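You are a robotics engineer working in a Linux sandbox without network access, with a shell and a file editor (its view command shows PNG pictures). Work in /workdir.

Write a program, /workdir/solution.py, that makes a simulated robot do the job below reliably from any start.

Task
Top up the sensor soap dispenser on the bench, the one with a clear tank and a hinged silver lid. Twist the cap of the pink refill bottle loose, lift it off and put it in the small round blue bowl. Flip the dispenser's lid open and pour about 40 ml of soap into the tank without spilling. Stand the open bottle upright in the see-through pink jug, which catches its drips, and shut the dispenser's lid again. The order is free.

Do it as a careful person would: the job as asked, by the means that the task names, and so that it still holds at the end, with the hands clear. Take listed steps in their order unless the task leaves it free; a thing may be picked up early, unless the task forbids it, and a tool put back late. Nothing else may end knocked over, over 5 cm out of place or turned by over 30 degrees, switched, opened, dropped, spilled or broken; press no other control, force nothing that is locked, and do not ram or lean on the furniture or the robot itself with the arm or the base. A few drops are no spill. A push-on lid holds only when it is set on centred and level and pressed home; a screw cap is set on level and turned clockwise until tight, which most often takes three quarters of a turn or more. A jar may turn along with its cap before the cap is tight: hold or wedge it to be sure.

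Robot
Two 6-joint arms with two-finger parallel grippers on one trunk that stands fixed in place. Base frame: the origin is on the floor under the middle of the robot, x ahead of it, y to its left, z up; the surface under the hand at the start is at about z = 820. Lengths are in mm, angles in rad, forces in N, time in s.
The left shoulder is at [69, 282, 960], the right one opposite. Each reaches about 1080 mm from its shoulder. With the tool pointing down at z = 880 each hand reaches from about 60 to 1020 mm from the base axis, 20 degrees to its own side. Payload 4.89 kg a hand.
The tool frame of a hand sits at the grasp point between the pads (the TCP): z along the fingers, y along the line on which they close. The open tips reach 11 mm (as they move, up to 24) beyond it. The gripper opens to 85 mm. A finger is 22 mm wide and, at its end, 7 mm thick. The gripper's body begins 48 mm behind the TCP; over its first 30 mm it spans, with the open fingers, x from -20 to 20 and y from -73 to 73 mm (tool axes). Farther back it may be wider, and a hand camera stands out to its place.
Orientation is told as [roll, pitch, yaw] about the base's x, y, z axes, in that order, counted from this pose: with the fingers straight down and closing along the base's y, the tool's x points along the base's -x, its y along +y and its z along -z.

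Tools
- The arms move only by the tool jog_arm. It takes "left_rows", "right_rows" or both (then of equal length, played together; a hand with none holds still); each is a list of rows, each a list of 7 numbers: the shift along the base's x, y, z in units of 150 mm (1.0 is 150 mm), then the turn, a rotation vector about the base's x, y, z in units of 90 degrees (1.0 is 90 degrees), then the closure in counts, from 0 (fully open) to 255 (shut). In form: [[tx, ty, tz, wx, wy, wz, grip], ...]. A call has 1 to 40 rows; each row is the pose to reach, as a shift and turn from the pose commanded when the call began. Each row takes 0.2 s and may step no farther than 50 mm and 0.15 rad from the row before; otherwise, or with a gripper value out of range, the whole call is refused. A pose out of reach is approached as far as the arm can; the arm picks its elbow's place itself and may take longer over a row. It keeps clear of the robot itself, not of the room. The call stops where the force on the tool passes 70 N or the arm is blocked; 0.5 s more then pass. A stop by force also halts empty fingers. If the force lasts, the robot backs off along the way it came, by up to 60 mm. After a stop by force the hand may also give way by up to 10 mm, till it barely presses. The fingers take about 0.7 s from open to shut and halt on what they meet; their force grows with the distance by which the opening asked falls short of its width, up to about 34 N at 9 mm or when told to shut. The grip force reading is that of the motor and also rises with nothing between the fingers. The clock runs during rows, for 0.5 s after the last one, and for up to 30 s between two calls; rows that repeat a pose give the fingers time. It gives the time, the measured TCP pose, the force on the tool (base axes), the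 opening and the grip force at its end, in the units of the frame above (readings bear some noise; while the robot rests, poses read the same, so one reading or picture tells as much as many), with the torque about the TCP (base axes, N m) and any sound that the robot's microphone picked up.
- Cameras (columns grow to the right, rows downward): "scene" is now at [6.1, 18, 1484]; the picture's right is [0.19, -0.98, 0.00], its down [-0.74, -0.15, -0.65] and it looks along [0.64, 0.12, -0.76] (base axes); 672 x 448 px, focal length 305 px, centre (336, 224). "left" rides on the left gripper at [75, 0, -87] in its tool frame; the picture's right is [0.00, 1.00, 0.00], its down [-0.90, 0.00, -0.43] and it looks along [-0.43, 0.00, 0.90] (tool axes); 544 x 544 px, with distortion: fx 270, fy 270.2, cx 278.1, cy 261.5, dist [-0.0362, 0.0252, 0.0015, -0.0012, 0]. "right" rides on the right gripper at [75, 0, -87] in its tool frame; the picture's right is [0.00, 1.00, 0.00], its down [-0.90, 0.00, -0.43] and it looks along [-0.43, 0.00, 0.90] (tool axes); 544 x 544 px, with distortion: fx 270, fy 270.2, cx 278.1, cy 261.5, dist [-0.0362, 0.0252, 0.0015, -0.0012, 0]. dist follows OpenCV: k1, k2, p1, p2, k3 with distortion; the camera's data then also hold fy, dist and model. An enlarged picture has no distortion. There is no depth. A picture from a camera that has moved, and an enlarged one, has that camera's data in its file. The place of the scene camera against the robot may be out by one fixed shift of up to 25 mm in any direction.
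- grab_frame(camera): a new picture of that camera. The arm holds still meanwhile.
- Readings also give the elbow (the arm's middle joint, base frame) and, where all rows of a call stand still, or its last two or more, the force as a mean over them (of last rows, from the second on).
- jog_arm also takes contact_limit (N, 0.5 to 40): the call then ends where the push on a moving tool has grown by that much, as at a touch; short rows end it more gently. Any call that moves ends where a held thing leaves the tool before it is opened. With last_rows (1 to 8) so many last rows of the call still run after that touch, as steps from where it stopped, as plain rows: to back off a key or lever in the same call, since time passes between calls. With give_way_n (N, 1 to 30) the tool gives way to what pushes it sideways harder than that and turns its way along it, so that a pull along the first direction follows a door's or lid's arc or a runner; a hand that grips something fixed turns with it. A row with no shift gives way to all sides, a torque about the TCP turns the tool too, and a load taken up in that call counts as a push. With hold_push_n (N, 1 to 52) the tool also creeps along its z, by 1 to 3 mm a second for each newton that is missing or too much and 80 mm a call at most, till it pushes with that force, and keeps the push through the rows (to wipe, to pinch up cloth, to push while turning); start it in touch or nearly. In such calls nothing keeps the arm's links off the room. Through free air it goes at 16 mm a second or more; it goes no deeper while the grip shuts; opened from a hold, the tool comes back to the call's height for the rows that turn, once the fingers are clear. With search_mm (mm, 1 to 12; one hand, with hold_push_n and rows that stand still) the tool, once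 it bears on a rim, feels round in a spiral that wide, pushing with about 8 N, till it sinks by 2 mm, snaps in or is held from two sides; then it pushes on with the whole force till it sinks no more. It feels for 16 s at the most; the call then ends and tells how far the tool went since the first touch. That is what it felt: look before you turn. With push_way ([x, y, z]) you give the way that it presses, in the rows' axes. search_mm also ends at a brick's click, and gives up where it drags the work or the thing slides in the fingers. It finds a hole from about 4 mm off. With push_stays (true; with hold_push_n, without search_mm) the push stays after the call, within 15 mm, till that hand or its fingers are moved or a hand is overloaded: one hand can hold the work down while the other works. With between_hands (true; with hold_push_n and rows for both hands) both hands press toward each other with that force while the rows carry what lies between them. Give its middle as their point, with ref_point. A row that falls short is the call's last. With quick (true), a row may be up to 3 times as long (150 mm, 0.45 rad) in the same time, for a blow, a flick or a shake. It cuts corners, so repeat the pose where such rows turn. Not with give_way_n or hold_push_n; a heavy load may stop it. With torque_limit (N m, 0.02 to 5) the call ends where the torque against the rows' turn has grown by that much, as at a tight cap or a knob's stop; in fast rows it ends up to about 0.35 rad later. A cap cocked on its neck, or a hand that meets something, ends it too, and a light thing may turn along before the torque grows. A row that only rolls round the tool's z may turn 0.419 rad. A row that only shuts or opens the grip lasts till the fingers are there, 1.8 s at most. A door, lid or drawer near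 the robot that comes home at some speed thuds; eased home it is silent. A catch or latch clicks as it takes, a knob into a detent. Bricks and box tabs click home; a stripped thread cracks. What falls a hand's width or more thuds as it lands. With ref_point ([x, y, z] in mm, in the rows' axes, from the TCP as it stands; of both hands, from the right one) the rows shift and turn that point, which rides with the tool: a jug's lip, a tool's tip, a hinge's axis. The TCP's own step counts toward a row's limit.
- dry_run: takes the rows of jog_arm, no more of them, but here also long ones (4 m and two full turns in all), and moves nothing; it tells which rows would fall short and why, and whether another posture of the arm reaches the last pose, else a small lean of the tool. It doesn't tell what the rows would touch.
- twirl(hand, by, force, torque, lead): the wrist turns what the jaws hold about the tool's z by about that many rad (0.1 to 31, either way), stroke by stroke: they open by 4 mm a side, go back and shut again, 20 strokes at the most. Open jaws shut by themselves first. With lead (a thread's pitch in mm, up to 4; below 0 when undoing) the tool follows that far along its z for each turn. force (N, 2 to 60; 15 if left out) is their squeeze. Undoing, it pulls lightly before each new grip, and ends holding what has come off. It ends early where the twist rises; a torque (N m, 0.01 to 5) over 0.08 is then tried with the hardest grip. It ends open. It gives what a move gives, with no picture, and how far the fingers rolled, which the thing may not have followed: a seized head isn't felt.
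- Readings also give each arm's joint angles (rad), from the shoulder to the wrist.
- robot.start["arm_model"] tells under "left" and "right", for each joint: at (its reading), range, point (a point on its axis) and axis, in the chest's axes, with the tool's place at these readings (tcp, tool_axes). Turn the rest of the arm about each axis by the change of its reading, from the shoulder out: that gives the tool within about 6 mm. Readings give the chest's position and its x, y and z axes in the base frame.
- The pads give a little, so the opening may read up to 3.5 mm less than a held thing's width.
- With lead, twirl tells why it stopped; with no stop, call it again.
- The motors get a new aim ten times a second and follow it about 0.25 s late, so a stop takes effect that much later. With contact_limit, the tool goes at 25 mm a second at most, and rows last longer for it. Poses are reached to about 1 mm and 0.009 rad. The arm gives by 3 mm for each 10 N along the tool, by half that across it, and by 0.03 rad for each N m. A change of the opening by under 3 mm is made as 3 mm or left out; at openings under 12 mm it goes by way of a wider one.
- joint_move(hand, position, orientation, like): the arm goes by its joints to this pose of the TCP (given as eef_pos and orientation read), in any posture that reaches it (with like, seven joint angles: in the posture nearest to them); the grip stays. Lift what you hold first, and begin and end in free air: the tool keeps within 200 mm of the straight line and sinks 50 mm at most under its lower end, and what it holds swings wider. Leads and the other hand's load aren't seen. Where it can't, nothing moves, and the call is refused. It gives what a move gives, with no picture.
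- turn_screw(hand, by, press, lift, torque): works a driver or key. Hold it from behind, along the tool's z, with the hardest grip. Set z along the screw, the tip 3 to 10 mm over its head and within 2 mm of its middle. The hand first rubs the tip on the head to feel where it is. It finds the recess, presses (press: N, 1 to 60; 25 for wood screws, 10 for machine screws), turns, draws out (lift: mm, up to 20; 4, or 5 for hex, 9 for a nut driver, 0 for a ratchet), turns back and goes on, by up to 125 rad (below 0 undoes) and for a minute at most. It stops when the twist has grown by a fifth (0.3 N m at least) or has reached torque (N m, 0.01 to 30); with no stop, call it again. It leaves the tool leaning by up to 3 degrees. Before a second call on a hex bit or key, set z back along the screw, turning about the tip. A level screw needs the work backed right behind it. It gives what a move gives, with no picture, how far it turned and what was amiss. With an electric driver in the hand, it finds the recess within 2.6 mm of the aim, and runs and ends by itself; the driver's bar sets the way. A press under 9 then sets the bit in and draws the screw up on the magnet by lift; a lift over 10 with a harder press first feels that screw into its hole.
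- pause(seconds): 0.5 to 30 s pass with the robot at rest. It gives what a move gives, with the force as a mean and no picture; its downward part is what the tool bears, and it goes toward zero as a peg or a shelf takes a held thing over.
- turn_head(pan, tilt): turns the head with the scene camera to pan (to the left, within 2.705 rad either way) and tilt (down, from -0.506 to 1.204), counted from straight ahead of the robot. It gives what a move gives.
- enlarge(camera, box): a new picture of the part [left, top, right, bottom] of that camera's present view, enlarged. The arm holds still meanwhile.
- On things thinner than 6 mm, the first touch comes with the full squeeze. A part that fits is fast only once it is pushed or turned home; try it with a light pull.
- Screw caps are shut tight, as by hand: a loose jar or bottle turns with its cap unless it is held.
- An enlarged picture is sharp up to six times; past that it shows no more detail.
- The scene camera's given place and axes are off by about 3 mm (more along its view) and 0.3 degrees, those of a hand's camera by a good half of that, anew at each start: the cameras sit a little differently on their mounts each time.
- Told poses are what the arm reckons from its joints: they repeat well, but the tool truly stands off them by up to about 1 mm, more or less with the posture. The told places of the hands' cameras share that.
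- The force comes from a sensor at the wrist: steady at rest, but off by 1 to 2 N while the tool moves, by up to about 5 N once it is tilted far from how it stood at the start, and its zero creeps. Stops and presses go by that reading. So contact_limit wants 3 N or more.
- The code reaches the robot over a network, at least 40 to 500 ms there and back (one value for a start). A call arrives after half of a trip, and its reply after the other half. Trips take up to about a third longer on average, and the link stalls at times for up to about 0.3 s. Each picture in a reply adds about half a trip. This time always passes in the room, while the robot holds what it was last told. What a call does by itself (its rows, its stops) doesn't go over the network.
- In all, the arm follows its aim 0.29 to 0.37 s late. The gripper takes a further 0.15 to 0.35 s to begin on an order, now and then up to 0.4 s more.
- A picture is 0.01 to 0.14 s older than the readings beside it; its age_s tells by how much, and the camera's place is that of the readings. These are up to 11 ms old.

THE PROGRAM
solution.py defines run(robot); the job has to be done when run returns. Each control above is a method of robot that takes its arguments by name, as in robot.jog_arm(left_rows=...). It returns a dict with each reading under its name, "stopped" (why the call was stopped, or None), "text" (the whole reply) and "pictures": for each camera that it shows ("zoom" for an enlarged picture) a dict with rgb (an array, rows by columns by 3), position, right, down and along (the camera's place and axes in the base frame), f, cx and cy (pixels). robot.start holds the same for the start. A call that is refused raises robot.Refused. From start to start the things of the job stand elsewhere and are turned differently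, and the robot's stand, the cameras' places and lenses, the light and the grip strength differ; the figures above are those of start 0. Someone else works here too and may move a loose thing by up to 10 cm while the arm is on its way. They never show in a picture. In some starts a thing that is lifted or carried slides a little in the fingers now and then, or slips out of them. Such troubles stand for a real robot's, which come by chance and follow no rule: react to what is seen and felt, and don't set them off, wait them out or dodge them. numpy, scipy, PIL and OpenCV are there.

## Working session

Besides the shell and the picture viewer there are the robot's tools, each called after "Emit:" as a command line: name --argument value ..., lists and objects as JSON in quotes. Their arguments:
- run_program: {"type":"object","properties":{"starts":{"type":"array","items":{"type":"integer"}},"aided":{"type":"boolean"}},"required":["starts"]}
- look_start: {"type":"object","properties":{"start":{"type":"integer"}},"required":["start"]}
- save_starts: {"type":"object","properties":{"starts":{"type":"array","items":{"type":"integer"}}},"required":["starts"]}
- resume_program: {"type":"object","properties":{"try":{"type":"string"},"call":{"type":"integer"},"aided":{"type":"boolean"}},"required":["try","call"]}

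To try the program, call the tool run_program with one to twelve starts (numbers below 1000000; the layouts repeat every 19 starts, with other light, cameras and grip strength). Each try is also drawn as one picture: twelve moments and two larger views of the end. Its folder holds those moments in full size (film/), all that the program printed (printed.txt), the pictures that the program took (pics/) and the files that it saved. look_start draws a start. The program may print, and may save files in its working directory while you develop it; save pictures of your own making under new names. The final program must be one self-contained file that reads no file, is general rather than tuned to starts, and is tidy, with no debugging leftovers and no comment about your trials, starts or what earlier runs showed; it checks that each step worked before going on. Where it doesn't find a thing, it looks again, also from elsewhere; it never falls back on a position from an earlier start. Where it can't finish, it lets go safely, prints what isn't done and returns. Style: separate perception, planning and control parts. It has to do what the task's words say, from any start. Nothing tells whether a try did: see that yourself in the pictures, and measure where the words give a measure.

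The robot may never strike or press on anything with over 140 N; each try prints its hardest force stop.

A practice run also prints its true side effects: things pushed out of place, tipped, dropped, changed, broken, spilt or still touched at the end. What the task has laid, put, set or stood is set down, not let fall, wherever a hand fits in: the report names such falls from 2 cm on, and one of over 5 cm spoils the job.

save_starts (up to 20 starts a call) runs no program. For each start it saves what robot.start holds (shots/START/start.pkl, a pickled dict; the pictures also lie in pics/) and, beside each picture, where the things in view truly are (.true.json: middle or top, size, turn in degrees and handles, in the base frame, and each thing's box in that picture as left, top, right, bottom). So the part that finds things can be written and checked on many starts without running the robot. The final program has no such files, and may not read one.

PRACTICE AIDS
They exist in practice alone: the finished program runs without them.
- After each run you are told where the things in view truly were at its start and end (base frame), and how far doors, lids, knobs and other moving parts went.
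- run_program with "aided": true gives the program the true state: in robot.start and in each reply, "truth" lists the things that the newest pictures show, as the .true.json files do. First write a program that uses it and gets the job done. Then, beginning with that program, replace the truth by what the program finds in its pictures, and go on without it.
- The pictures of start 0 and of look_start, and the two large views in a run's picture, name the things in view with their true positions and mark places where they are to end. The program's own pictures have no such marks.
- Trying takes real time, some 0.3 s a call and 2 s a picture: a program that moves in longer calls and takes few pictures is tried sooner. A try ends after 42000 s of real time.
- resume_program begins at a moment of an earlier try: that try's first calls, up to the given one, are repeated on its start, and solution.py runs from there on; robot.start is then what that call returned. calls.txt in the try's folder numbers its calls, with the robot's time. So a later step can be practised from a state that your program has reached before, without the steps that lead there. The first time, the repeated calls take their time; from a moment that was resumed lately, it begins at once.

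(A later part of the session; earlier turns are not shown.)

```bash
cd /workdir/dev && cat p1_perception.py
```

```text
# ======================================================================
# PERCEPTION
# ======================================================================

class View:
    """An undistorted picture as brightness and two colour ratios, with its camera."""
    CHANNEL_GAIN = np.array([1.0, 3.0, 3.0], np.float32)
    FAINT_EDGE = 0.022

    def __init__(self, picture, mount_error=None, tint=None):
        camera = Frame(np.array(picture["position"], float), np.array([picture[k] for k in ("right", "down", "along")]).T)
        self.camera = camera if mount_error is None else camera * mount_error
        self.eye = self.camera.p
        self.focal = np.array([picture["f"], picture.get("fy", picture["f"])], float)
        self.centre = np.array([picture["cx"], picture["cy"]], float) - 0.5
        rgb = np.asarray(picture["rgb"], np.float32)
        if picture.get("dist") is not None:
            matrix = np.array([[self.focal[0], 0, self.centre[0]], [0, self.focal[1], self.centre[1]], [0, 0, 1]])
            rgb = cv2.undistort(rgb, matrix, np.array(picture["dist"], float))
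        log = np.log(cv2.GaussianBlur(rgb, (0, 0), 0.8) + 8)
        self.colour = np.dstack([log.mean(2), log[..., 0] - log[..., 1], log[..., 2] - log[..., 1]])
        self.tint = self._bench_colour() if tint is None else tint
        self.colour -= self.tint
        self._grain = {}

    def _bench_colour(self):
        x, y = np.meshgrid(np.arange(420, 700, 10.0), np.arange(-600, 600, 10.0))
        pixels, seen = self.project(np.stack([x, y, np.full_like(x, BENCH)], -1))
        values = self.sample(self.colour, pixels[seen]) if seen.any() else self.colour.reshape(-1, 3)
        return np.median(values[values[:, 0] >= np.median(values[:, 0]) - 0.5], 0)

    def project(self, points):
        """Pixels of the points, and which of them lie in the picture."""
        rays = self.camera.local(points)
        pixels = self.centre + self.focal * rays[..., :2] / np.maximum(rays[..., 2:], 1.0)
        height, width = self.colour.shape[:2]
        inside = (pixels > 3).all(-1) & (pixels < [width - 4, height - 4]).all(-1)
        return pixels, inside & (rays[..., 2] > 20)

    def scale(self, point):
        """Pixels per mm at a point."""
        return self.focal[0] / max(self.camera.local(point)[2], 40.0)

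    @staticmethod
    def sample(image, pixels):
        flat = np.clip(pixels.reshape(-1, 2), -1e4, 1e4).astype(np.float32)
        padded = np.zeros((-(-len(flat) // 1024) * 1024, 2), np.float32)
        padded[:len(flat)] = flat
        values = cv2.remap(image, padded.reshape(-1, 1024, 2), None, cv2.INTER_LINEAR, borderMode=cv2.BORDER_REPLICATE)
        return values.reshape(len(padded), -1)[:len(flat)].reshape(*pixels.shape[:-1], -1)

    def grain(self, spread):
        """Direction of nearby edges as a doubled-angle vector, of length 1 at a clear edge."""
        spread = max(0.5, round(spread * 2) / 2)
        if spread not in self._grain:
            weighted = self.colour * self.CHANNEL_GAIN
            gx, gy = (cv2.Sobel(weighted, cv2.CV_32F, dx, 1 - dx) / 8 for dx in (1, 0))
            xx, yy, xy = (cv2.GaussianBlur(g.sum(2), (0, 0), spread) for g in (gx * gx, gy * gy, gx * gy))
            total = xx + yy + self.FAINT_EDGE ** 2
            self._grain[spread] = np.dstack([(yy - xx) / total, -2 * xy / total])
        return self._grain[spread]


# Outlines. For eyes (n x 3, in a thing's own frame) each gives points on the
# thing's edges, the edges' directions there, and which points face that eye.

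def _round_points(eyes, offsets, radii, heights):
    angles = np.arctan2(eyes[:, 1], eyes[:, 0])[:, None] + offsets
    outward = np.stack([np.cos(angles), np.sin(angles), np.zeros_like(angles)], -1)
    return outward * np.asarray(radii)[..., None] + UP * np.asarray(heights)[..., None], outward


def ring(eyes, height, radius, count, half_arc=math.pi):
    """A level circle, or the part of it that is nearest to the eye."""
    offsets = ((np.arange(count) + 0.5) / count * 2 - 1) * half_arc
    points, outward = _round_points(eyes, offsets, radius, height)
    return points, np.cross(UP, outward), np.ones(points.shape[:2], bool)


def foot(eyes, height, radius, count):
    """The near part of a wall's lower edge; the wall hides it from straight above."""
    points, directions, _ = ring(eyes, height, radius, count, deg(75))
    return points, directions, ((eyes[:, None, :2] - points[..., :2]) * points[..., :2]).sum(-1) > 0


def flanks(eyes, low, high, count):
    """Both sides of a cone between two (height, radius) pairs."""
    share = np.tile((np.arange(count) + 0.5) / count, 2)
    heights, radii = (low[k] + share * (high[k] - low[k]) for k in (0, 1))
    slope = (high[1] - low[1]) / (high[0] - low[0])
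    cosine = (radii - slope * (heights - eyes[:, 2:])) / np.maximum(np.hypot(eyes[:, :1], eyes[:, 1:2]), 1.0)
    offsets = np.arccos(np.clip(cosine, -1, 1)) * np.repeat([1, -1], count)
    points, outward = _round_points(eyes, offsets, radii, heights)
    return points, unit(UP + slope * outward), np.abs(cosine) < 0.85


def block(eyes, low, high, bevel, spacing):
    """The level edges that bound a rounded block's silhouette, but for those at its low x."""
    corners = np.array([np.add(low, bevel), np.subtract(high, bevel)], float)
    parts = []
    for along, across, side in ((0, 1, 0), (0, 1, 1), (1, 0, 1)):
        count = max(2, round((high[along] - low[along]) / spacing))
        for level in (0, 1):
            points = np.zeros((count, 3))
            points[:, along] = np.linspace(*corners[:, along], count + 2)[1:-1]
            points[:, across], points[:, 2] = corners[side, across], corners[level, 2]
            faces = np.eye(3)[across] * (2 * side - 1), UP * (2 * level - 1)
            sight = eyes[:, None] - points
            normals = unit(np.cross(np.eye(3)[along], sight))
            normals *= np.sign(normals @ (faces[0] + faces[1]))[..., None]
            parts.append((points + bevel * normals, np.broadcast_to(np.eye(3)[along], sight.shape),
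                          (sight @ faces[0] > 0) != (sight @ faces[1] > 0)))
    return join(*parts)


def join(*parts):
    return tuple(np.concatenate(items, 1) for items in zip(*parts))


def hanging_outline(eyes):
    return join(flanks(eyes, (104, 27), (124, 16), 4), flanks(eyes, (4, BOTTLE_R), (SHOULDER_H, BOTTLE_R), 10),
                foot(eyes, 0.5, BOTTLE_R - 1, 14))


def cap_outline(eyes):
    return ring(eyes, CAP_TOP_H - 0.3, CAP_R - 0.2, 40)


def mouth_outline(eyes):
    return ring(eyes, MOUTH_H, NECK_R - 1.7, 40)


def bottle_outline(eyes):
    return join(ring(eyes, CAP_TOP_H, CAP_R, 20), flanks(eyes, (CAP_FOOT_H, CAP_R), (CAP_TOP_H, CAP_R), 3),
                flanks(eyes, (104, 27), (124, 16), 3), flanks(eyes, (4, BOTTLE_R), (SHOULDER_H, BOTTLE_R), 7),
                foot(eyes, 1.0, BOTTLE_R - 1, 8))


def bowl_outline(eyes):
    return ring(eyes, BOWL_H, BOWL_R, 40)


def jug_outline(eyes):
    return join(ring(eyes, JUG_H, JUG_R, 48), flanks(eyes, (5, JUG_FOOT_R), (JUG_H, JUG_R), 6),
                foot(eyes, 1.0, JUG_FOOT_R, 10))


def stand_outline(eyes):
    return join(flanks(eyes, (2, TANK_R), (TANK_H, TANK_R), 8), foot(eyes, 0.5, TANK_R, 10),
                foot(eyes, TANK_FOOT_H, TANK_R, 10))


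def lid_outline(eyes, angle):
    """The rim of that face of the lid which the eye sees."""
    lid = lid_frame(angle)
    eyes = lid.local(eyes)
    points, directions, facing = ring(eyes, np.where(eyes[:, 2:] > LID_H - 3, LID_H, LID_H - 6), LID_R, 40)
    return lid.at(points), directions @ lid.R.T, facing


def spout_outline(eyes):
    return join(block(eyes, (41, -15, 132), (102, 15, 150), 4, 5), block(eyes, (70, -6.5, 150), (92, 6.5, 156), 1, 4))


def shut_tank_outline(eyes):
    return join(lid_outline(eyes, 0.0), stand_outline(eyes))


def open_tank_outline(eyes):
    return join(ring(eyes, TANK_H, TANK_R - 1, 40), stand_outline(eyes))


def shut_dispenser_outline(eyes):
    return join(shut_tank_outline(eyes), spout_outline(eyes))


def open_dispenser_outline(eyes):
    return join(open_tank_outline(eyes), spout_outline(eyes), lid_outline(eyes, LID_OPEN))


def gripper_outline(_):
    """Edges of the wide open gripper, in the frame of its own camera."""
    edges = np.array([[(9, 42.4, 10.6), (-9, 42.4, 10.6)], [(-10.5, 42.3, 7), (-10.5, 42.3, -23)],
                      [(9, 43.9, 10.4), (9, 48.6, 10.4)], [(19.2, 27.8, -50.8), (21.7, 21.9, -58.1)],
                      [(13.0, 14.6, -51.8), (12.8, 18.6, -54.2)]])
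    edges = CAMERA.local(np.concatenate([edges, edges * [1, -1, 1]]))
    points = np.linspace(edges[:, 0], edges[:, 1], 8)[1:-1].reshape(1, -1, 3)
    return points, np.tile(unit(edges[:, 1] - edges[:, 0]), (1, 6, 1)), np.ones(points.shape[:2], bool)


@dataclass(frozen=True)
class Model:
    """How a thing looks: its round outline, and spots (height, radius, colour ratios, leeway)."""
    outline: object
    spots: tuple = ()
    turned_outline: object = None
    fine_outline: object = None


CAP_PINK, PALE_PINK, BOWL_BLUE, NEUTRAL = (0.32, 0.165), (0.11, 0.09), (-0.25, 0.14), (0.0, 0.035)
SOAP_REDNESS = 0.3
MODELS = {
    "bottle": Model(bottle_outline, ((149, 9, CAP_PINK, 0.12), (90, 20, PALE_PINK, 0.09)), None, cap_outline),
    "bowl": Model(bowl_outline, ((38, 33, BOWL_BLUE, 0.12),)),
    "jug": Model(jug_outline, ((110, 52, PALE_PINK, 0.07), (60, 35, PALE_PINK, 0.07))),
    "dispenser": Model(shut_tank_outline, ((LID_H, 25, NEUTRAL, 0.1),), shut_dispenser_outline),
    "open dispenser": Model(open_tank_outline, (), open_dispenser_outline),
}


def _drawn(view, outline, places, axes):
    """An outline at n poses: its points, their pixels, the edges' directions there, facing, seen."""
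    points, directions, facing = outline(np.einsum("ni,nij->nj", view.eye - places, axes))
    across = axes.transpose(0, 2, 1)
    points = places[:, None] + points @ across
    pixels, inside = view.project(points)
    return points, pixels, unit(view.project(points + directions @ across)[0] - pixels), facing, facing & inside


def edge_support(view, outline, places, axes, blur_mm):
    """For each pose, the share of the outline that lies along edges of the picture."""
    grain = view.grain(blur_mm * view.scale(places.mean(0) + 100 * UP))
    scores = []
    for k in range(0, len(places), 2000):
        _, pixels, along, facing, seen = _drawn(view, outline, places[k:k + 2000], axes[k:k + 2000])
        found = view.sample(grain, pixels)
        match = found[..., 0] * (along[..., 0] ** 2 - along[..., 1] ** 2) + found[..., 1] * 2 * along.prod(-1)
        scores.append((np.maximum(match, -0.3) * seen).sum(1) / np.maximum(facing.sum(1), 1))
    return np.concatenate(scores)


def support(view, outline, frame, blur_mm=0.7):
    return float(edge_support(view, outline, frame.p[None], frame.R[None], blur_mm)[0])


def colour_support(view, spots, places):
    """For each place, how well the picture's colours agree with the spots (0 to 1)."""
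    total = np.ones(len(places))
    for height, radius, colour, leeway in spots:
        offsets = np.array([heading(a) * radius + UP * height for a in np.arange(8) * math.pi / 4])
        pixels, inside = view.project(places[:, None] + offsets)
        miss = np.linalg.norm(view.sample(view.colour, pixels)[..., 1:] - colour, axis=-1) / leeway
        total *= (np.exp(-miss ** 4) * inside).mean(1)
    return total ** (1 / max(len(spots), 1))


def fit_outline(view, outline, frame, leeway, reach_mm=6.0):
    """Pulls an outline onto the picture's edges. leeway: how far each of the three shifts and
    three turns (along the frame's own axes) may be off. Gives the frame and its support."""
    leeway = np.asarray(leeway, float)
    weighted = view.colour * view.CHANNEL_GAIN
    scale = view.scale(frame.at(UP * 100))
    change = np.zeros(6)
    for reach in np.geomspace(max(reach_mm * scale, 2.0), max(1.0 * scale, 1.5), 7):
        now = frame * Frame(change[:3], turn(change[3:]))
        points, pixels, along, _, seen = (a[0] for a in _drawn(view, outline, now.p[None], now.R[None]))
        if seen.sum() < 8:
            return frame, 0.0
        points, pixels, normals = points[seen], pixels[seen], along[seen][:, ::-1] * [1, -1]
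        steps = np.arange(-math.ceil(reach) - 1, math.ceil(reach) + 1.1, 0.5)
        lines = pixels[:, None] + steps[:, None] * normals[:, None]
        profile = sum(view.sample(weighted, lines + k * along[seen][:, None]) for k in (-1.5, 0, 1.5)) / 3
        contrast = np.linalg.norm(np.gradient(profile, 0.5, axis=1), axis=2)
        peaks = contrast == ndimage.maximum_filter1d(contrast, 3, axis=1)
        peaks[:, [0, -1]] = False
        best = np.argmax(np.sqrt(contrast) * peaks * np.exp(-(steps / reach) ** 2), axis=1)
        strength = contrast[np.arange(len(best)), best]
        strength = strength ** 2 / (strength ** 2 + view.FAINT_EDGE ** 2) * peaks.any(1)
        moves = [np.tile(axis, (len(points), 1)) for axis in now.R.T] + [np.cross(axis, points - now.p) for axis in now.R.T]
        slopes = np.stack([((view.project(points + 1e-3 * m)[0] - pixels) * normals).sum(1) * 1e3 for m in moves], 1)
        slopes, step = slopes * leeway, np.zeros(6)
        for _ in range(4):
            weights = strength / (1 + ((steps[best] - slopes @ step) / (0.5 * reach)) ** 2) ** 2
            stiff = slopes.T * weights / 4
            step = np.linalg.solve(stiff @ slopes + np.eye(6), stiff @ steps[best] - change / np.maximum(leeway, 1e-9))
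        change += step * leeway
    frame = frame * Frame(change[:3], turn(change[3:]))
    return frame, support(view, outline, frame)


def _upright_axes(yaws):
    return Rotation.from_rotvec(np.outer(yaws, UP)).as_matrix()


def _best_turn(views, outline, place, blur_mm):
    """The yaw (and small shift) at which a thing that isn't round fits best."""
    x, y, yaws = (a.ravel() for a in np.meshgrid([-3.0, 0, 3], [-3.0, 0, 3], np.arange(90) * deg(4)))
    places = place + np.stack([x, y, 0 * x], 1)
    scores = sum(edge_support(v, outline, places, _upright_axes(yaws), blur_mm).reshape(9, 90).max(0) for v in views)
    return float(yaws[scores.argmax()]), float(scores.max())


def candidates(views, model, x_range, y_range, step, count=3):
    """The likeliest places of a thing that stands on the bench, as (score, frame), best first."""
    x, y = np.meshgrid(np.arange(*x_range, step), np.arange(*y_range, step))
    places = np.stack([x.ravel(), y.ravel(), np.full(x.size, BENCH)], 1)
    total = np.zeros(x.shape)
    for view in views:
        score = colour_support(view, model.spots, places)
        likely = score > 0.2
        score[~likely] = 0
        if likely.any():
            axes = np.broadcast_to(np.eye(3), (likely.sum(), 3, 3))
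            score[likely] *= edge_support(view, model.outline, places[likely], axes, step / 2)
        total += ndimage.maximum_filter(score.reshape(x.shape), 3 if len(views) > 1 else 1)
    total = total + 0.1 * ndimage.uniform_filter(total, 3)
    found = []
    for _ in range(count):
        k = total.argmax()
        score, yaw = total.flat[k] / 1.1, 0.0
        total[np.hypot(x - x.flat[k], y - y.flat[k]) < 35] = 0
        if model.turned_outline is not None:
            yaw, turned = _best_turn(views, model.turned_outline, places[k], step / 2)
            score = (score + turned) / 2
        found.append((score, Frame(places[k], turn(UP * yaw))))
    return sorted(found, key=lambda item: -item[0])


def pinpoint(view, model, near, radius):
    """Finds a standing thing in one close view. Gives a score (0 to 1) and its frame."""
    spans = [(centre - radius, centre + radius + 1) for centre in near[:2]]
    outline = model.turned_outline or model.outline
    found = []
    for _, frame in candidates([view], model, *spans, 3.0, count=2):
        frame, score = fit_outline(view, outline, frame, (10, 10, 0, 0, 0, 0.2 if model.turned_outline else 0))
        if model.fine_outline is not None:
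            frame, score = fit_outline(view, model.fine_outline, frame, (5, 5, 0, 0, 0, 0), 3.0)
        colour = colour_support(view, model.spots, frame.p[None])[0]
        found.append((score * min(1.0, 1.5 * colour), frame))
    return max(found, key=lambda item: item[0])



def mount_error(view):
    """How a hand's camera sits off its told place, judged by where it shows the open gripper."""
    apparent, score = fit_outline(view, gripper_outline, view.camera, (1.5, 1.5, 2, 0.002, 0.002, 0.002), 4.0)
    return apparent.inverse() * view.camera if score > 0.6 else None


def soap_in_sight(view, dispenser):
    """The share of the tank's mouth, seen from above, that shows the soap's full colour."""
    mouth = np.array([heading(2.4 * k) * math.sqrt(k / 150) * (TANK_BORE_R - 3) + UP * TANK_H for k in range(150)])
    return float(np.mean(view.sample(view.colour, view.project(dispenser.at(mouth))[0])[:, 1] > SOAP_REDNESS))


def wall_lines(view, frame, radius, heights):
    """The near wall of a cylinder, unrolled and filtered so that lines round its axis stand out."""
    arc = ring(frame.local(view.eye)[None], 0.0, radius, 61, deg(55))[0]
    pixels, _ = view.project(frame.at(arc + heights[:, None, None] * UP))
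    step = heights[1] - heights[0]
    lines = ndimage.gaussian_filter(view.sample(view.colour, pixels) * view.CHANNEL_GAIN, (0.6 / step, 1.2, 0), order=(2, 0, 0))
    return np.tanh(lines / step ** 2 / 0.15).astype(np.float32)


def best_row(lines, pattern):
    """How well a pattern fits at best among the lines (0 to 1), and from which row on."""
    match = cv2.matchTemplate(lines, pattern, cv2.TM_CCORR_NORMED)[:, 0]
    return float(match.max()), int(match.argmax())


class Gauge:
    """Follows the meniscus up the tank's near wall, in the pictures of a camera that stands still."""
    STEP = 0.1
    HEIGHTS = np.arange(TANK_FOOT_H + 5, TANK_H - 20, STEP)

    def __init__(self, view, dispenser):
        self.dispenser = dispenser
        lines, half = wall_lines(view, dispenser, TANK_BORE_R, self.HEIGHTS), round(3.5 / self.STEP)
        strength = ndimage.gaussian_filter1d((lines.mean(1) ** 2).sum(1), 1.0 / self.STEP)
        self.first = int(strength[2 * half:-2 * half].argmax()) + half
        self.meniscus = lines[self.first:self.first + 2 * half]

    def read(self, view):
        """The ml that have been added since the first picture, and how sure that is."""
        score, row = best_row(wall_lines(view, self.dispenser, TANK_BORE_R, self.HEIGHTS), self.meniscus)
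        return (row - self.first) * self.STEP * math.pi * TANK_BORE_R ** 2 / 1000, score


class Label:
    """Follows the print of a held bottle, which may slide and turn in the fingers in its x-z plane."""
    STEP, SLIDE = 0.3, 21.0

    def __init__(self, view, bottle):
        self.print = wall_lines(view, bottle, BOTTLE_R, np.arange(3, 72, self.STEP))

    def locate(self, view, bottle):
        """The frame of the bottle that was last known to be at this one, and how sure that is."""
        heights = np.arange(3 - self.SLIDE, 72 + self.SLIDE, self.STEP)
        for step, count in ((2.5, 5), (1.0, 2), (0.4, 2)):
            options = []
            for shift, angle in itertools.product(step * np.arange(-count, count + 1), repeat=2):
                R = turn([0.0, deg(angle), 0.0])
                trial = bottle * Frame([shift, 0.0, 40.0] - R @ (40.0 * UP), R)
                options.append((*best_row(wall_lines(view, trial, BOTTLE_R, heights), self.print), trial))
            score, row, bottle = max(options, key=lambda option: option[0])
            bottle = bottle.shifted(bottle.R[:, 2] * (row * self.STEP - self.SLIDE))
        return bottle, score


def hanging_bottle(view, bottle):
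    """The frame of a bottle that hangs by its cap, as seen along its x, and its support. It may
    have slid down and swung aside."""
    drops, angles = (a.ravel() for a in np.meshgrid(np.arange(-6, 17, 1.5), np.radians(np.arange(-16, 16.1, 1.0))))
    axes = bottle.R @ Rotation.from_rotvec(np.outer(angles, [1.0, 0.0, 0.0])).as_matrix()
    places = bottle.at(UP * CAP_FOOT_H) - axes[:, :, 2] * (CAP_FOOT_H + drops[:, None])
    best = edge_support(view, hanging_outline, places, axes, 1.5).argmax()
    return fit_outline(view, hanging_outline, Frame(places[best], axes[best]), (1, 3, 3, 0.03, 0, 0), 3.0)


def cap_in_bowl(view, bowl):
    x, y = np.meshgrid(*[np.arange(-20, 21, 4.0)] * 2)
    places = bowl.at(np.stack([x.ravel(), y.ravel(), 0 * x.ravel()], 1))
    return colour_support(view, ((BOWL_FLOOR_H + 18, 6, CAP_PINK, 0.14),), places).max() > 0.6
```

```bash
cd /workdir/dev && cat p2_planning.py
```

```text
# ======================================================================
# PLANNING
# ======================================================================

SIDE = {"left": 1, "right": -1}
POINTING_DOWN = np.diag([-1.0, 1.0, -1.0])
FULL_OPENING, FINGERTIP = 85.2, 23.7
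ROOMY = 30.0            # a gap that leaves nothing to wish for
HOVER = 90.0            # how far short of its goal a hand stops to look


def tool_axes(azimuth, lean=0.0):
    """Fingers down and leaning toward the azimuth, with the camera on the side they lean from."""
    return turn(UP * azimuth) @ turn([0.0, -lean, 0.0]) @ POINTING_DOWN


def backed_off(tool, distance):
    return tool.shifted(-distance * tool.R[:, 2])


def raised(tool, height):
    return tool.shifted(UP * height)


def hand_balls(opening):
    """The hand as balls (x, y, z, radius) in its tool frame."""
    half = opening / 2
    finger = ((half + 2, 11, 11), (half + 6, -8, 13), (0.7 * half + 22, -33, 18), (48, -63, 25))
    return np.array([(0, side * y, z, r) for side in (-1, 1) for y, z, r in finger]
                    + [(0, 0, -75, 32), (78, 0, -92, 28), (-40, 0, -92, 22)] + [(0, 0, z, 46) for z in (-110, -150, -195)])


def carried(balls, frame):
    return np.column_stack([frame.at(balls[:, :3]), balls[:, 3]])


BOTTLE_BALLS = np.array([(0, 0, h, BOTTLE_R) for h in (28, 45, 62, 79, SHOULDER_H)] + [(0, 0, 126, 17), (0, 0, 138, 15)]
                        + [(*(20 * heading(a))[:2], 8, 9) for a in np.arange(6) * math.pi / 3])


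def arm_bearing(hand, points):
    """Azimuth of the arm's plane when its wrist is at these points."""
    offset = points - [60.0, 420.0 * SIDE[hand], 960.0]
    span = np.hypot(offset[..., 0], offset[..., 1])
    return np.arctan2(offset[..., 1], offset[..., 0]) + SIDE[hand] * np.arcsin(134 / np.maximum(span, 134.0)), span


def swept(hand, tools, shape):
    """The balls that arm and hand fill at these poses, and the least slack (rad) left to a joint."""
    side, base = SIDE[hand], np.array([60.0, 420.0 * SIDE[hand], 960.0])
    places, axes = np.array([t.p for t in tools]), np.array([t.R for t in tools])
    fingers = axes[:, :, 2]
    wrist = places - 242 * fingers
    bearing, span = arm_bearing(hand, wrist)
    ahead = np.stack([np.cos(bearing), np.sin(bearing), 0 * bearing], 1)
    across = np.cross(UP, ahead)
    link = unit(np.cross(fingers, across))
    bend = wrist - 100 * link
    out, up = ((bend - base) * ahead).sum(1), bend[:, 2] - base[2]
    cosine = (out ** 2 + up ** 2 - 425 ** 2 - 392 ** 2) / (2 * 425 * 392)
    elbow_angle = np.arccos(np.clip(cosine, -1, 1))
    shoulder_angle = np.arctan2(out, up) - np.arctan2(392 * np.sin(elbow_angle), 425 + 392 * np.cos(elbow_angle))
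    wrist_angle = shoulder_angle + elbow_angle + np.arctan2(link[:, 2], (link * ahead).sum(1))
    roll = np.arctan2((np.cross(axes[:, :, 0], link) * fingers).sum(1), -(link * axes[:, :, 0]).sum(1))
    slack = min(np.min(s) for s in (elbow_angle - 0.2 - np.maximum(cosine - 1, 0), 2.8 - elbow_angle, shoulder_angle + 1.6,
                                    2.9 - np.abs(wrap(wrist_angle - 1.8)), 3.0 - np.abs(roll), (span - 150) / 200,
                                    np.arccos(np.abs((fingers * across).sum(1))) - 0.2))
    elbow = base + 425 * (np.sin(shoulder_angle)[:, None] * ahead + np.cos(shoulder_angle)[:, None] * UP)
    forearm_end = bend + 127 * side * across
    centres = [wrist, bend, (bend + forearm_end) / 2] + [forearm_end + k / 5 * (elbow - forearm_end) for k in range(6)]
    arm = np.column_stack([np.concatenate(centres), np.full(len(centres) * len(tools), 60.0)])
    held = places[:, None] + shape[:, :3] @ axes.transpose(0, 2, 1)
    return np.vstack([arm, np.column_stack([held.reshape(-1, 3), np.tile(shape[:, 3], len(tools))])]), float(slack)


def gap_between(first, second):
    if not len(first) or not len(second):
        return math.inf
    return float((cdist(first[:, :3], second[:, :3]) - first[:, 3:] - second[:, 3]).min())


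@dataclass(frozen=True)
class Room:
    """What stands on the bench (name: frame), the lid's angle, and the balls of the other arm."""
    things: dict
    lid: float = 0.0
    other_arm: object = ()

    def without(self, name):
        return replace(self, things={key: frame for key, frame in self.things.items() if key != name})

    def _cylinders(self):
        """(frame, radius, height) of everything solid."""
        yield Frame.upright(0, 0, 0), 130.0, 1600.0
        for name, frame in self.things.items():
            if name == "dispenser":
                lid = frame * lid_frame(self.lid)
                yield frame, TANK_R, TANK_H
                yield lid * Frame.upright(0, 0, TANK_H), LID_R, LID_H - TANK_H
                yield lid * Frame.upright(43, 0, TANK_H), 12.0, LID_H - TANK_H
                for along, top in ((55, TANK_H), (74, 160.0), (88, 160.0)):
                    yield frame * Frame.upright(along, 0, 0), 17.0, top
            elif name == "bottle":
                yield frame, BOTTLE_R, 120.0
                yield frame, CAP_R, CAP_TOP_H
            elif name == "jug":
                yield frame, JUG_HANDLE_R, JUG_H
            elif name == "bowl":
                yield frame, BOWL_R, BOWL_H

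    def gap(self, balls):
        """The least gap between the balls and the room. Clutter, which counts by half, is taken
        to lie all over the bench and to stand ever taller behind the things of the job."""
        def distance(aside, above):
            outside = np.hypot(np.maximum(aside, 0), np.maximum(above, 0))
            return float((outside + np.minimum(np.maximum(aside, above), 0) - balls[:, 3]).min())

        back = max([640.0] + [frame.p[0] + 45 for frame in self.things.values()])
        gaps = [(ROOMY + distance(edge - balls[:, 0], balls[:, 2] - BENCH - top)) / 2
                for edge, top in ((300, 20), (back, 125), (back + 65, 230))]
        for frame, radius, height in self._cylinders():
            x, y, z = frame.local(balls[:, :3]).T
            gaps.append(distance(np.hypot(x, y) - radius, np.abs(z - height / 2) - height / 2))
        return min(*gaps, gap_between(balls, self.other_arm))

    def leeway(self, hand, tools, shape):
        """How well a hand fits at these poses: its least gap, or 100 mm for each rad of slack."""
        balls, slack = swept(hand, tools, shape)
        return min(self.gap(balls), 100 * slack, ROOMY)


def best_of(options, what):
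    """Of (leeway, cost, plan) options, the plan that gives most leeway for its cost."""
    options = [option for option in options if option[0] > 0]
    if not options:
        raise Trouble(f"there is no room to {what}")
    return max(options, key=lambda option: option[0] - option[1])[2]


def between(hand, start, goal, step, turn_step, eased=False):
    """Poses along a straight move, the goal included. The hand yaws the way that its wrist allows."""
    ends = []
    for tool in (start, goal):
        rotation = Rotation.from_matrix(tool.R @ POINTING_DOWN)
        bearing = arm_bearing(hand, tool.p)[0]
        yaw = bearing + wrap(2 * math.atan2(*rotation.as_quat()[2:]) - bearing)
        ends.append(np.array([*tool.p, yaw, *(Rotation.from_rotvec(-yaw * UP) * rotation).as_rotvec()]))
    change = ends[1] - ends[0]
    count = max(np.linalg.norm(change[:3]) / step, np.linalg.norm(change[3:]) / turn_step, 1.0)
    shares = np.linspace(0, 1, math.ceil(count * (1.5 if eased else 1)) + 1)[1:]
    values = ends[0] + np.outer(shares ** 2 * (3 - 2 * shares) if eased else shares, change)
    axes = (Rotation.from_rotvec(np.outer(values[:, 3], UP)) * Rotation.from_rotvec(values[:, 4:])).as_matrix()
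    return [Frame(p, R @ POINTING_DOWN) for p, R in zip(values[:, :3], axes)]


def plan_route(room, hand, start, goal, shape):
    """Waypoints to the goal: straight, or up, across and down, if need be by a detour."""
    def lifted(tool, level):
        return raised(tool, max(0.0, level - tool.p[2]))

    halfway = between(hand, start, goal, 10, 0.05)
    halfway = halfway[len(halfway) // 2]
    wanted = min(room.leeway(hand, [tool], shape) for tool in (start, goal)) - 2
    routes = [[goal]]
    levels = np.arange(min(start.p[2], goal.p[2]) + 40, 1340, 40)
    routes += [[lifted(start, level), lifted(goal, level), goal] for level in levels]
    for detour in ([-90, 0, 0], [0, 120 * SIDE[hand], 0], [90, 0, 0], [-120, 200 * SIDE[hand], 0]):
        routes += [[raised(start, rise), lifted(halfway, level).shifted(detour), raised(goal, rise), goal]
                   for level in levels[::2] for rise in (0, 50, 120)]
    options = []
    for route in routes:
        poses = [tool for a, b in zip([start] + route, route) for tool in between(hand, a, b, 15, 0.1)]
        leeway = room.leeway(hand, poses, shape)
        if leeway >= wanted:
            return route
        options.append((leeway, 0.02 * len(poses), route))
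    return best_of(options, f"move the {hand} hand")


def parked(hand, shift=(0.0, 0.0, 0.0)):
    return Frame(np.array([410.0, 330.0 * SIDE[hand], 1260.0]) + shift, tool_axes(0.0))


def top_grip(place, azimuth, lean=0.0):
    """The tool's pose that has the ends of the pads on a place."""
    return backed_off(Frame(place, tool_axes(azimuth, lean)), 12.0)


def plan_from_above(room, hand, place, shape, leans=(0.0,), rise=HOVER):
    """The top grip at a place that leaves most room, also on the way down to it."""
    bearing = arm_bearing(hand, place)[0] - 0.2 * SIDE[hand]
    options = []
    for lean in leans:
        for swing in np.radians(np.arange(-135, 136, 15)):
            tool = top_grip(place, bearing + swing, lean)
            leeway = room.leeway(hand, [raised(tool, h) for h in np.linspace(0, rise, 4)], shape)
            options.append((leeway, 3 * abs(swing) + 25 * lean, tool))
    return best_of(options, "reach down")


# --- the lid

TAB_OPENING, TAB_PINCH, TAB_WIDTH = 33.0, 13.0, 19.0
LID_REGRIP, LID_WIDE = deg(33), deg(97)


def tab_path(dispenser, azimuth, start, end):
    """The poses that swing the lid by its tab. A lid that is ajar is pinched nearly edge on."""
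    if start < LID_REGRIP - deg(10):
        pinch = Frame(np.array([55.5, 0.0, TANK_H + 2 + FINGERTIP]), tool_axes(azimuth))
    else:
        slant = turn([0.0, LID_WIDE - LID_REGRIP, 0.0])
        pinch = Frame(HINGE + [88.0, 0.0, 3.3] + slant @ [3.0, 0.0, 20.0], slant @ tool_axes(azimuth))
    return [dispenser * lid_frame(angle) * pinch for angle in np.linspace(start, end, 2 + int(abs(end - start) / deg(2.5)))]


def shutting_path(dispenser, azimuth, start, end):
    """The poses in which the shut fingers' front corner pushes the lid down from behind."""
    return [dispenser * Frame(lid_frame(angle).at([26.0, 0.0, LID_H]) + [-11.0, 0.0, FINGERTIP], tool_axes(azimuth))
            for angle in np.linspace(start, end, 2 + int(abs(end - start) / deg(3)))]


def plan_lid_side(room, paths):
    """Which way round the right hand works the lid (its azimuth in the dispenser's frame)."""
    dispenser, options = room.things["dispenser"], []
    for azimuth in (0.0, math.pi):
        tools = paths(dispenser, azimuth)
        leeway = room.without("dispenser").leeway("right", tools + [raised(tools[0], HOVER)], hand_balls(TAB_OPENING))
        options.append((leeway, 2 * abs(wrap(dispenser.yaw + azimuth - 0.4)), azimuth))
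    return best_of(options, "work the lid")


# --- the bottle from hand to hand

CAP_GRIP_H, TOP_OPENING = 143.5, 58.0
TWIST_GRIP_H = 148.5                                       # keeps the fingertips off the bowl's narrow floor
BODY_GRIP = Frame(UP * 62.0, tool_axes(0.0, deg(65)))      # the right tool in the bottle's frame
BODY_APPROACH = 110.0
TOP_AZIMUTH = deg(-90)                                     # of the left hand, in the bottle's frame
WAITING = Frame.upright(520, -400, 1105, deg(30))          # the bottle, out of the left hand's way


def plan_handover(room, left_grip):
    """Where the bottle is, upright in the air, when both hands are on it (left_grip: in its frame)."""
    options = []
    left_shape = np.vstack([hand_balls(TOP_OPENING), carried(BOTTLE_BALLS, left_grip.inverse())])
    for x, y, z, azimuth in itertools.product((460, 510, 560), range(-100, 201, 50), (885, 950, 1020, 1095), (25, 50)):
        bottle = Frame.upright(x, y, z, deg(azimuth))
        right = [backed_off(bottle * BODY_GRIP, back) for back in (0, BODY_APPROACH / 2, BODY_APPROACH)]
        leeway = min(room.leeway("right", right, hand_balls(FULL_OPENING)),
                     room.leeway("left", [bottle * left_grip, raised(bottle * left_grip, HOVER)], left_shape))
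        options.append((leeway, 0.04 * (z - 885) + 0.02 * math.hypot(x - 500, y - 60) + 0.02 * azimuth, bottle))
    return best_of(options, "pass the bottle from hand to hand")


# --- pouring

LIP = np.array([13.0, 0.0, MOUTH_H])
CARRY_TILT, STEEPEST_TILT = deg(35), deg(115)
POUR_GAP = 9.0


def tilted_bottle(tank, azimuth, tilt, lip_height):
    """The bottle's frame when it tilts toward the azimuth with its lip over the tank."""
    R = turn(UP * azimuth) @ turn([0.0, tilt, 0.0])
    return Frame(tank - 5 * heading(azimuth) + UP * lip_height - R @ LIP, R)


@dataclass(frozen=True)
class Pour:
    """A way to pour: the azimuth that the bottle tilts to, and the lip's height for each tilt."""
    tank: np.ndarray
    azimuth: float
    tilts: np.ndarray
    heights: np.ndarray

    def bottle(self, tilt, height_for=None):
        height = np.interp(tilt if height_for is None else height_for, self.tilts, self.heights)
        return tilted_bottle(self.tank, self.azimuth, tilt, height)


def plan_pour(room, held):
    """The pour that keeps the lip lowest and clear of lid and spout (held: the bottle in the tool)."""
    dispenser, grip = room.things["dispenser"], held.inverse()
    alone = Room({"dispenser": dispenser}, room.lid)
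    shape = np.vstack([hand_balls(2 * BOTTLE_R), carried(BOTTLE_BALLS, held)])
    tilts = np.linspace(CARRY_TILT, STEEPEST_TILT, 9)
    options = []
    for azimuth in np.radians(np.arange(-40, 131, 10)):
        heights = np.full(len(tilts), TANK_H + 25.0)
        for k, tilt in enumerate(tilts):
            while alone.gap(carried(shape, tilted_bottle(dispenser.p, azimuth, tilt, heights[k]) * grip)) < POUR_GAP:
                heights[k] += 2.0
        pour = Pour(dispenser.p, azimuth, tilts, np.maximum.accumulate(heights[::-1])[::-1])
        tools = [pour.bottle(tilt) * grip for tilt in tilts]
        leeway = room.without("dispenser").leeway("right", tools + [raised(tools[0], HOVER)], shape)
        off_square = abs(math.cos(azimuth - dispenser.yaw))
        options.append((leeway, 0.3 * (pour.heights[3:].mean() - TANK_H) + 6 * off_square + 3 * abs(azimuth - 0.6), pour))
    return best_of(options, "pour")


def plan_gauge_view(room):
    """The left hand's pose from which its camera has a clear, slanting view of the tank's wall."""
    target = room.things["dispenser"].at(UP * 75)
    options = []
    for azimuth, lean, distance in itertools.product(np.radians(np.arange(-140, 21, 10)), np.radians([60, 52]), (290, 330)):
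        axes = tool_axes(azimuth, lean)
        eye = target - distance * axes @ unit(np.array([-0.1, 0.0, 1.0]))
        tool = Frame(eye - axes @ CAMERA.p, axes)
        sight = np.column_stack([np.linspace(target, eye, 12)[2:], np.full(10, 25.0)])
        leeway = min(room.leeway("left", [tool], hand_balls(FULL_OPENING)), room.without("dispenser").gap(sight))
        options.append((leeway, 4 * abs(azimuth - deg(-65)) + 20 * (deg(60) - lean) + 0.05 * (distance - 290), tool))
    return best_of(options, "watch the tank")
```

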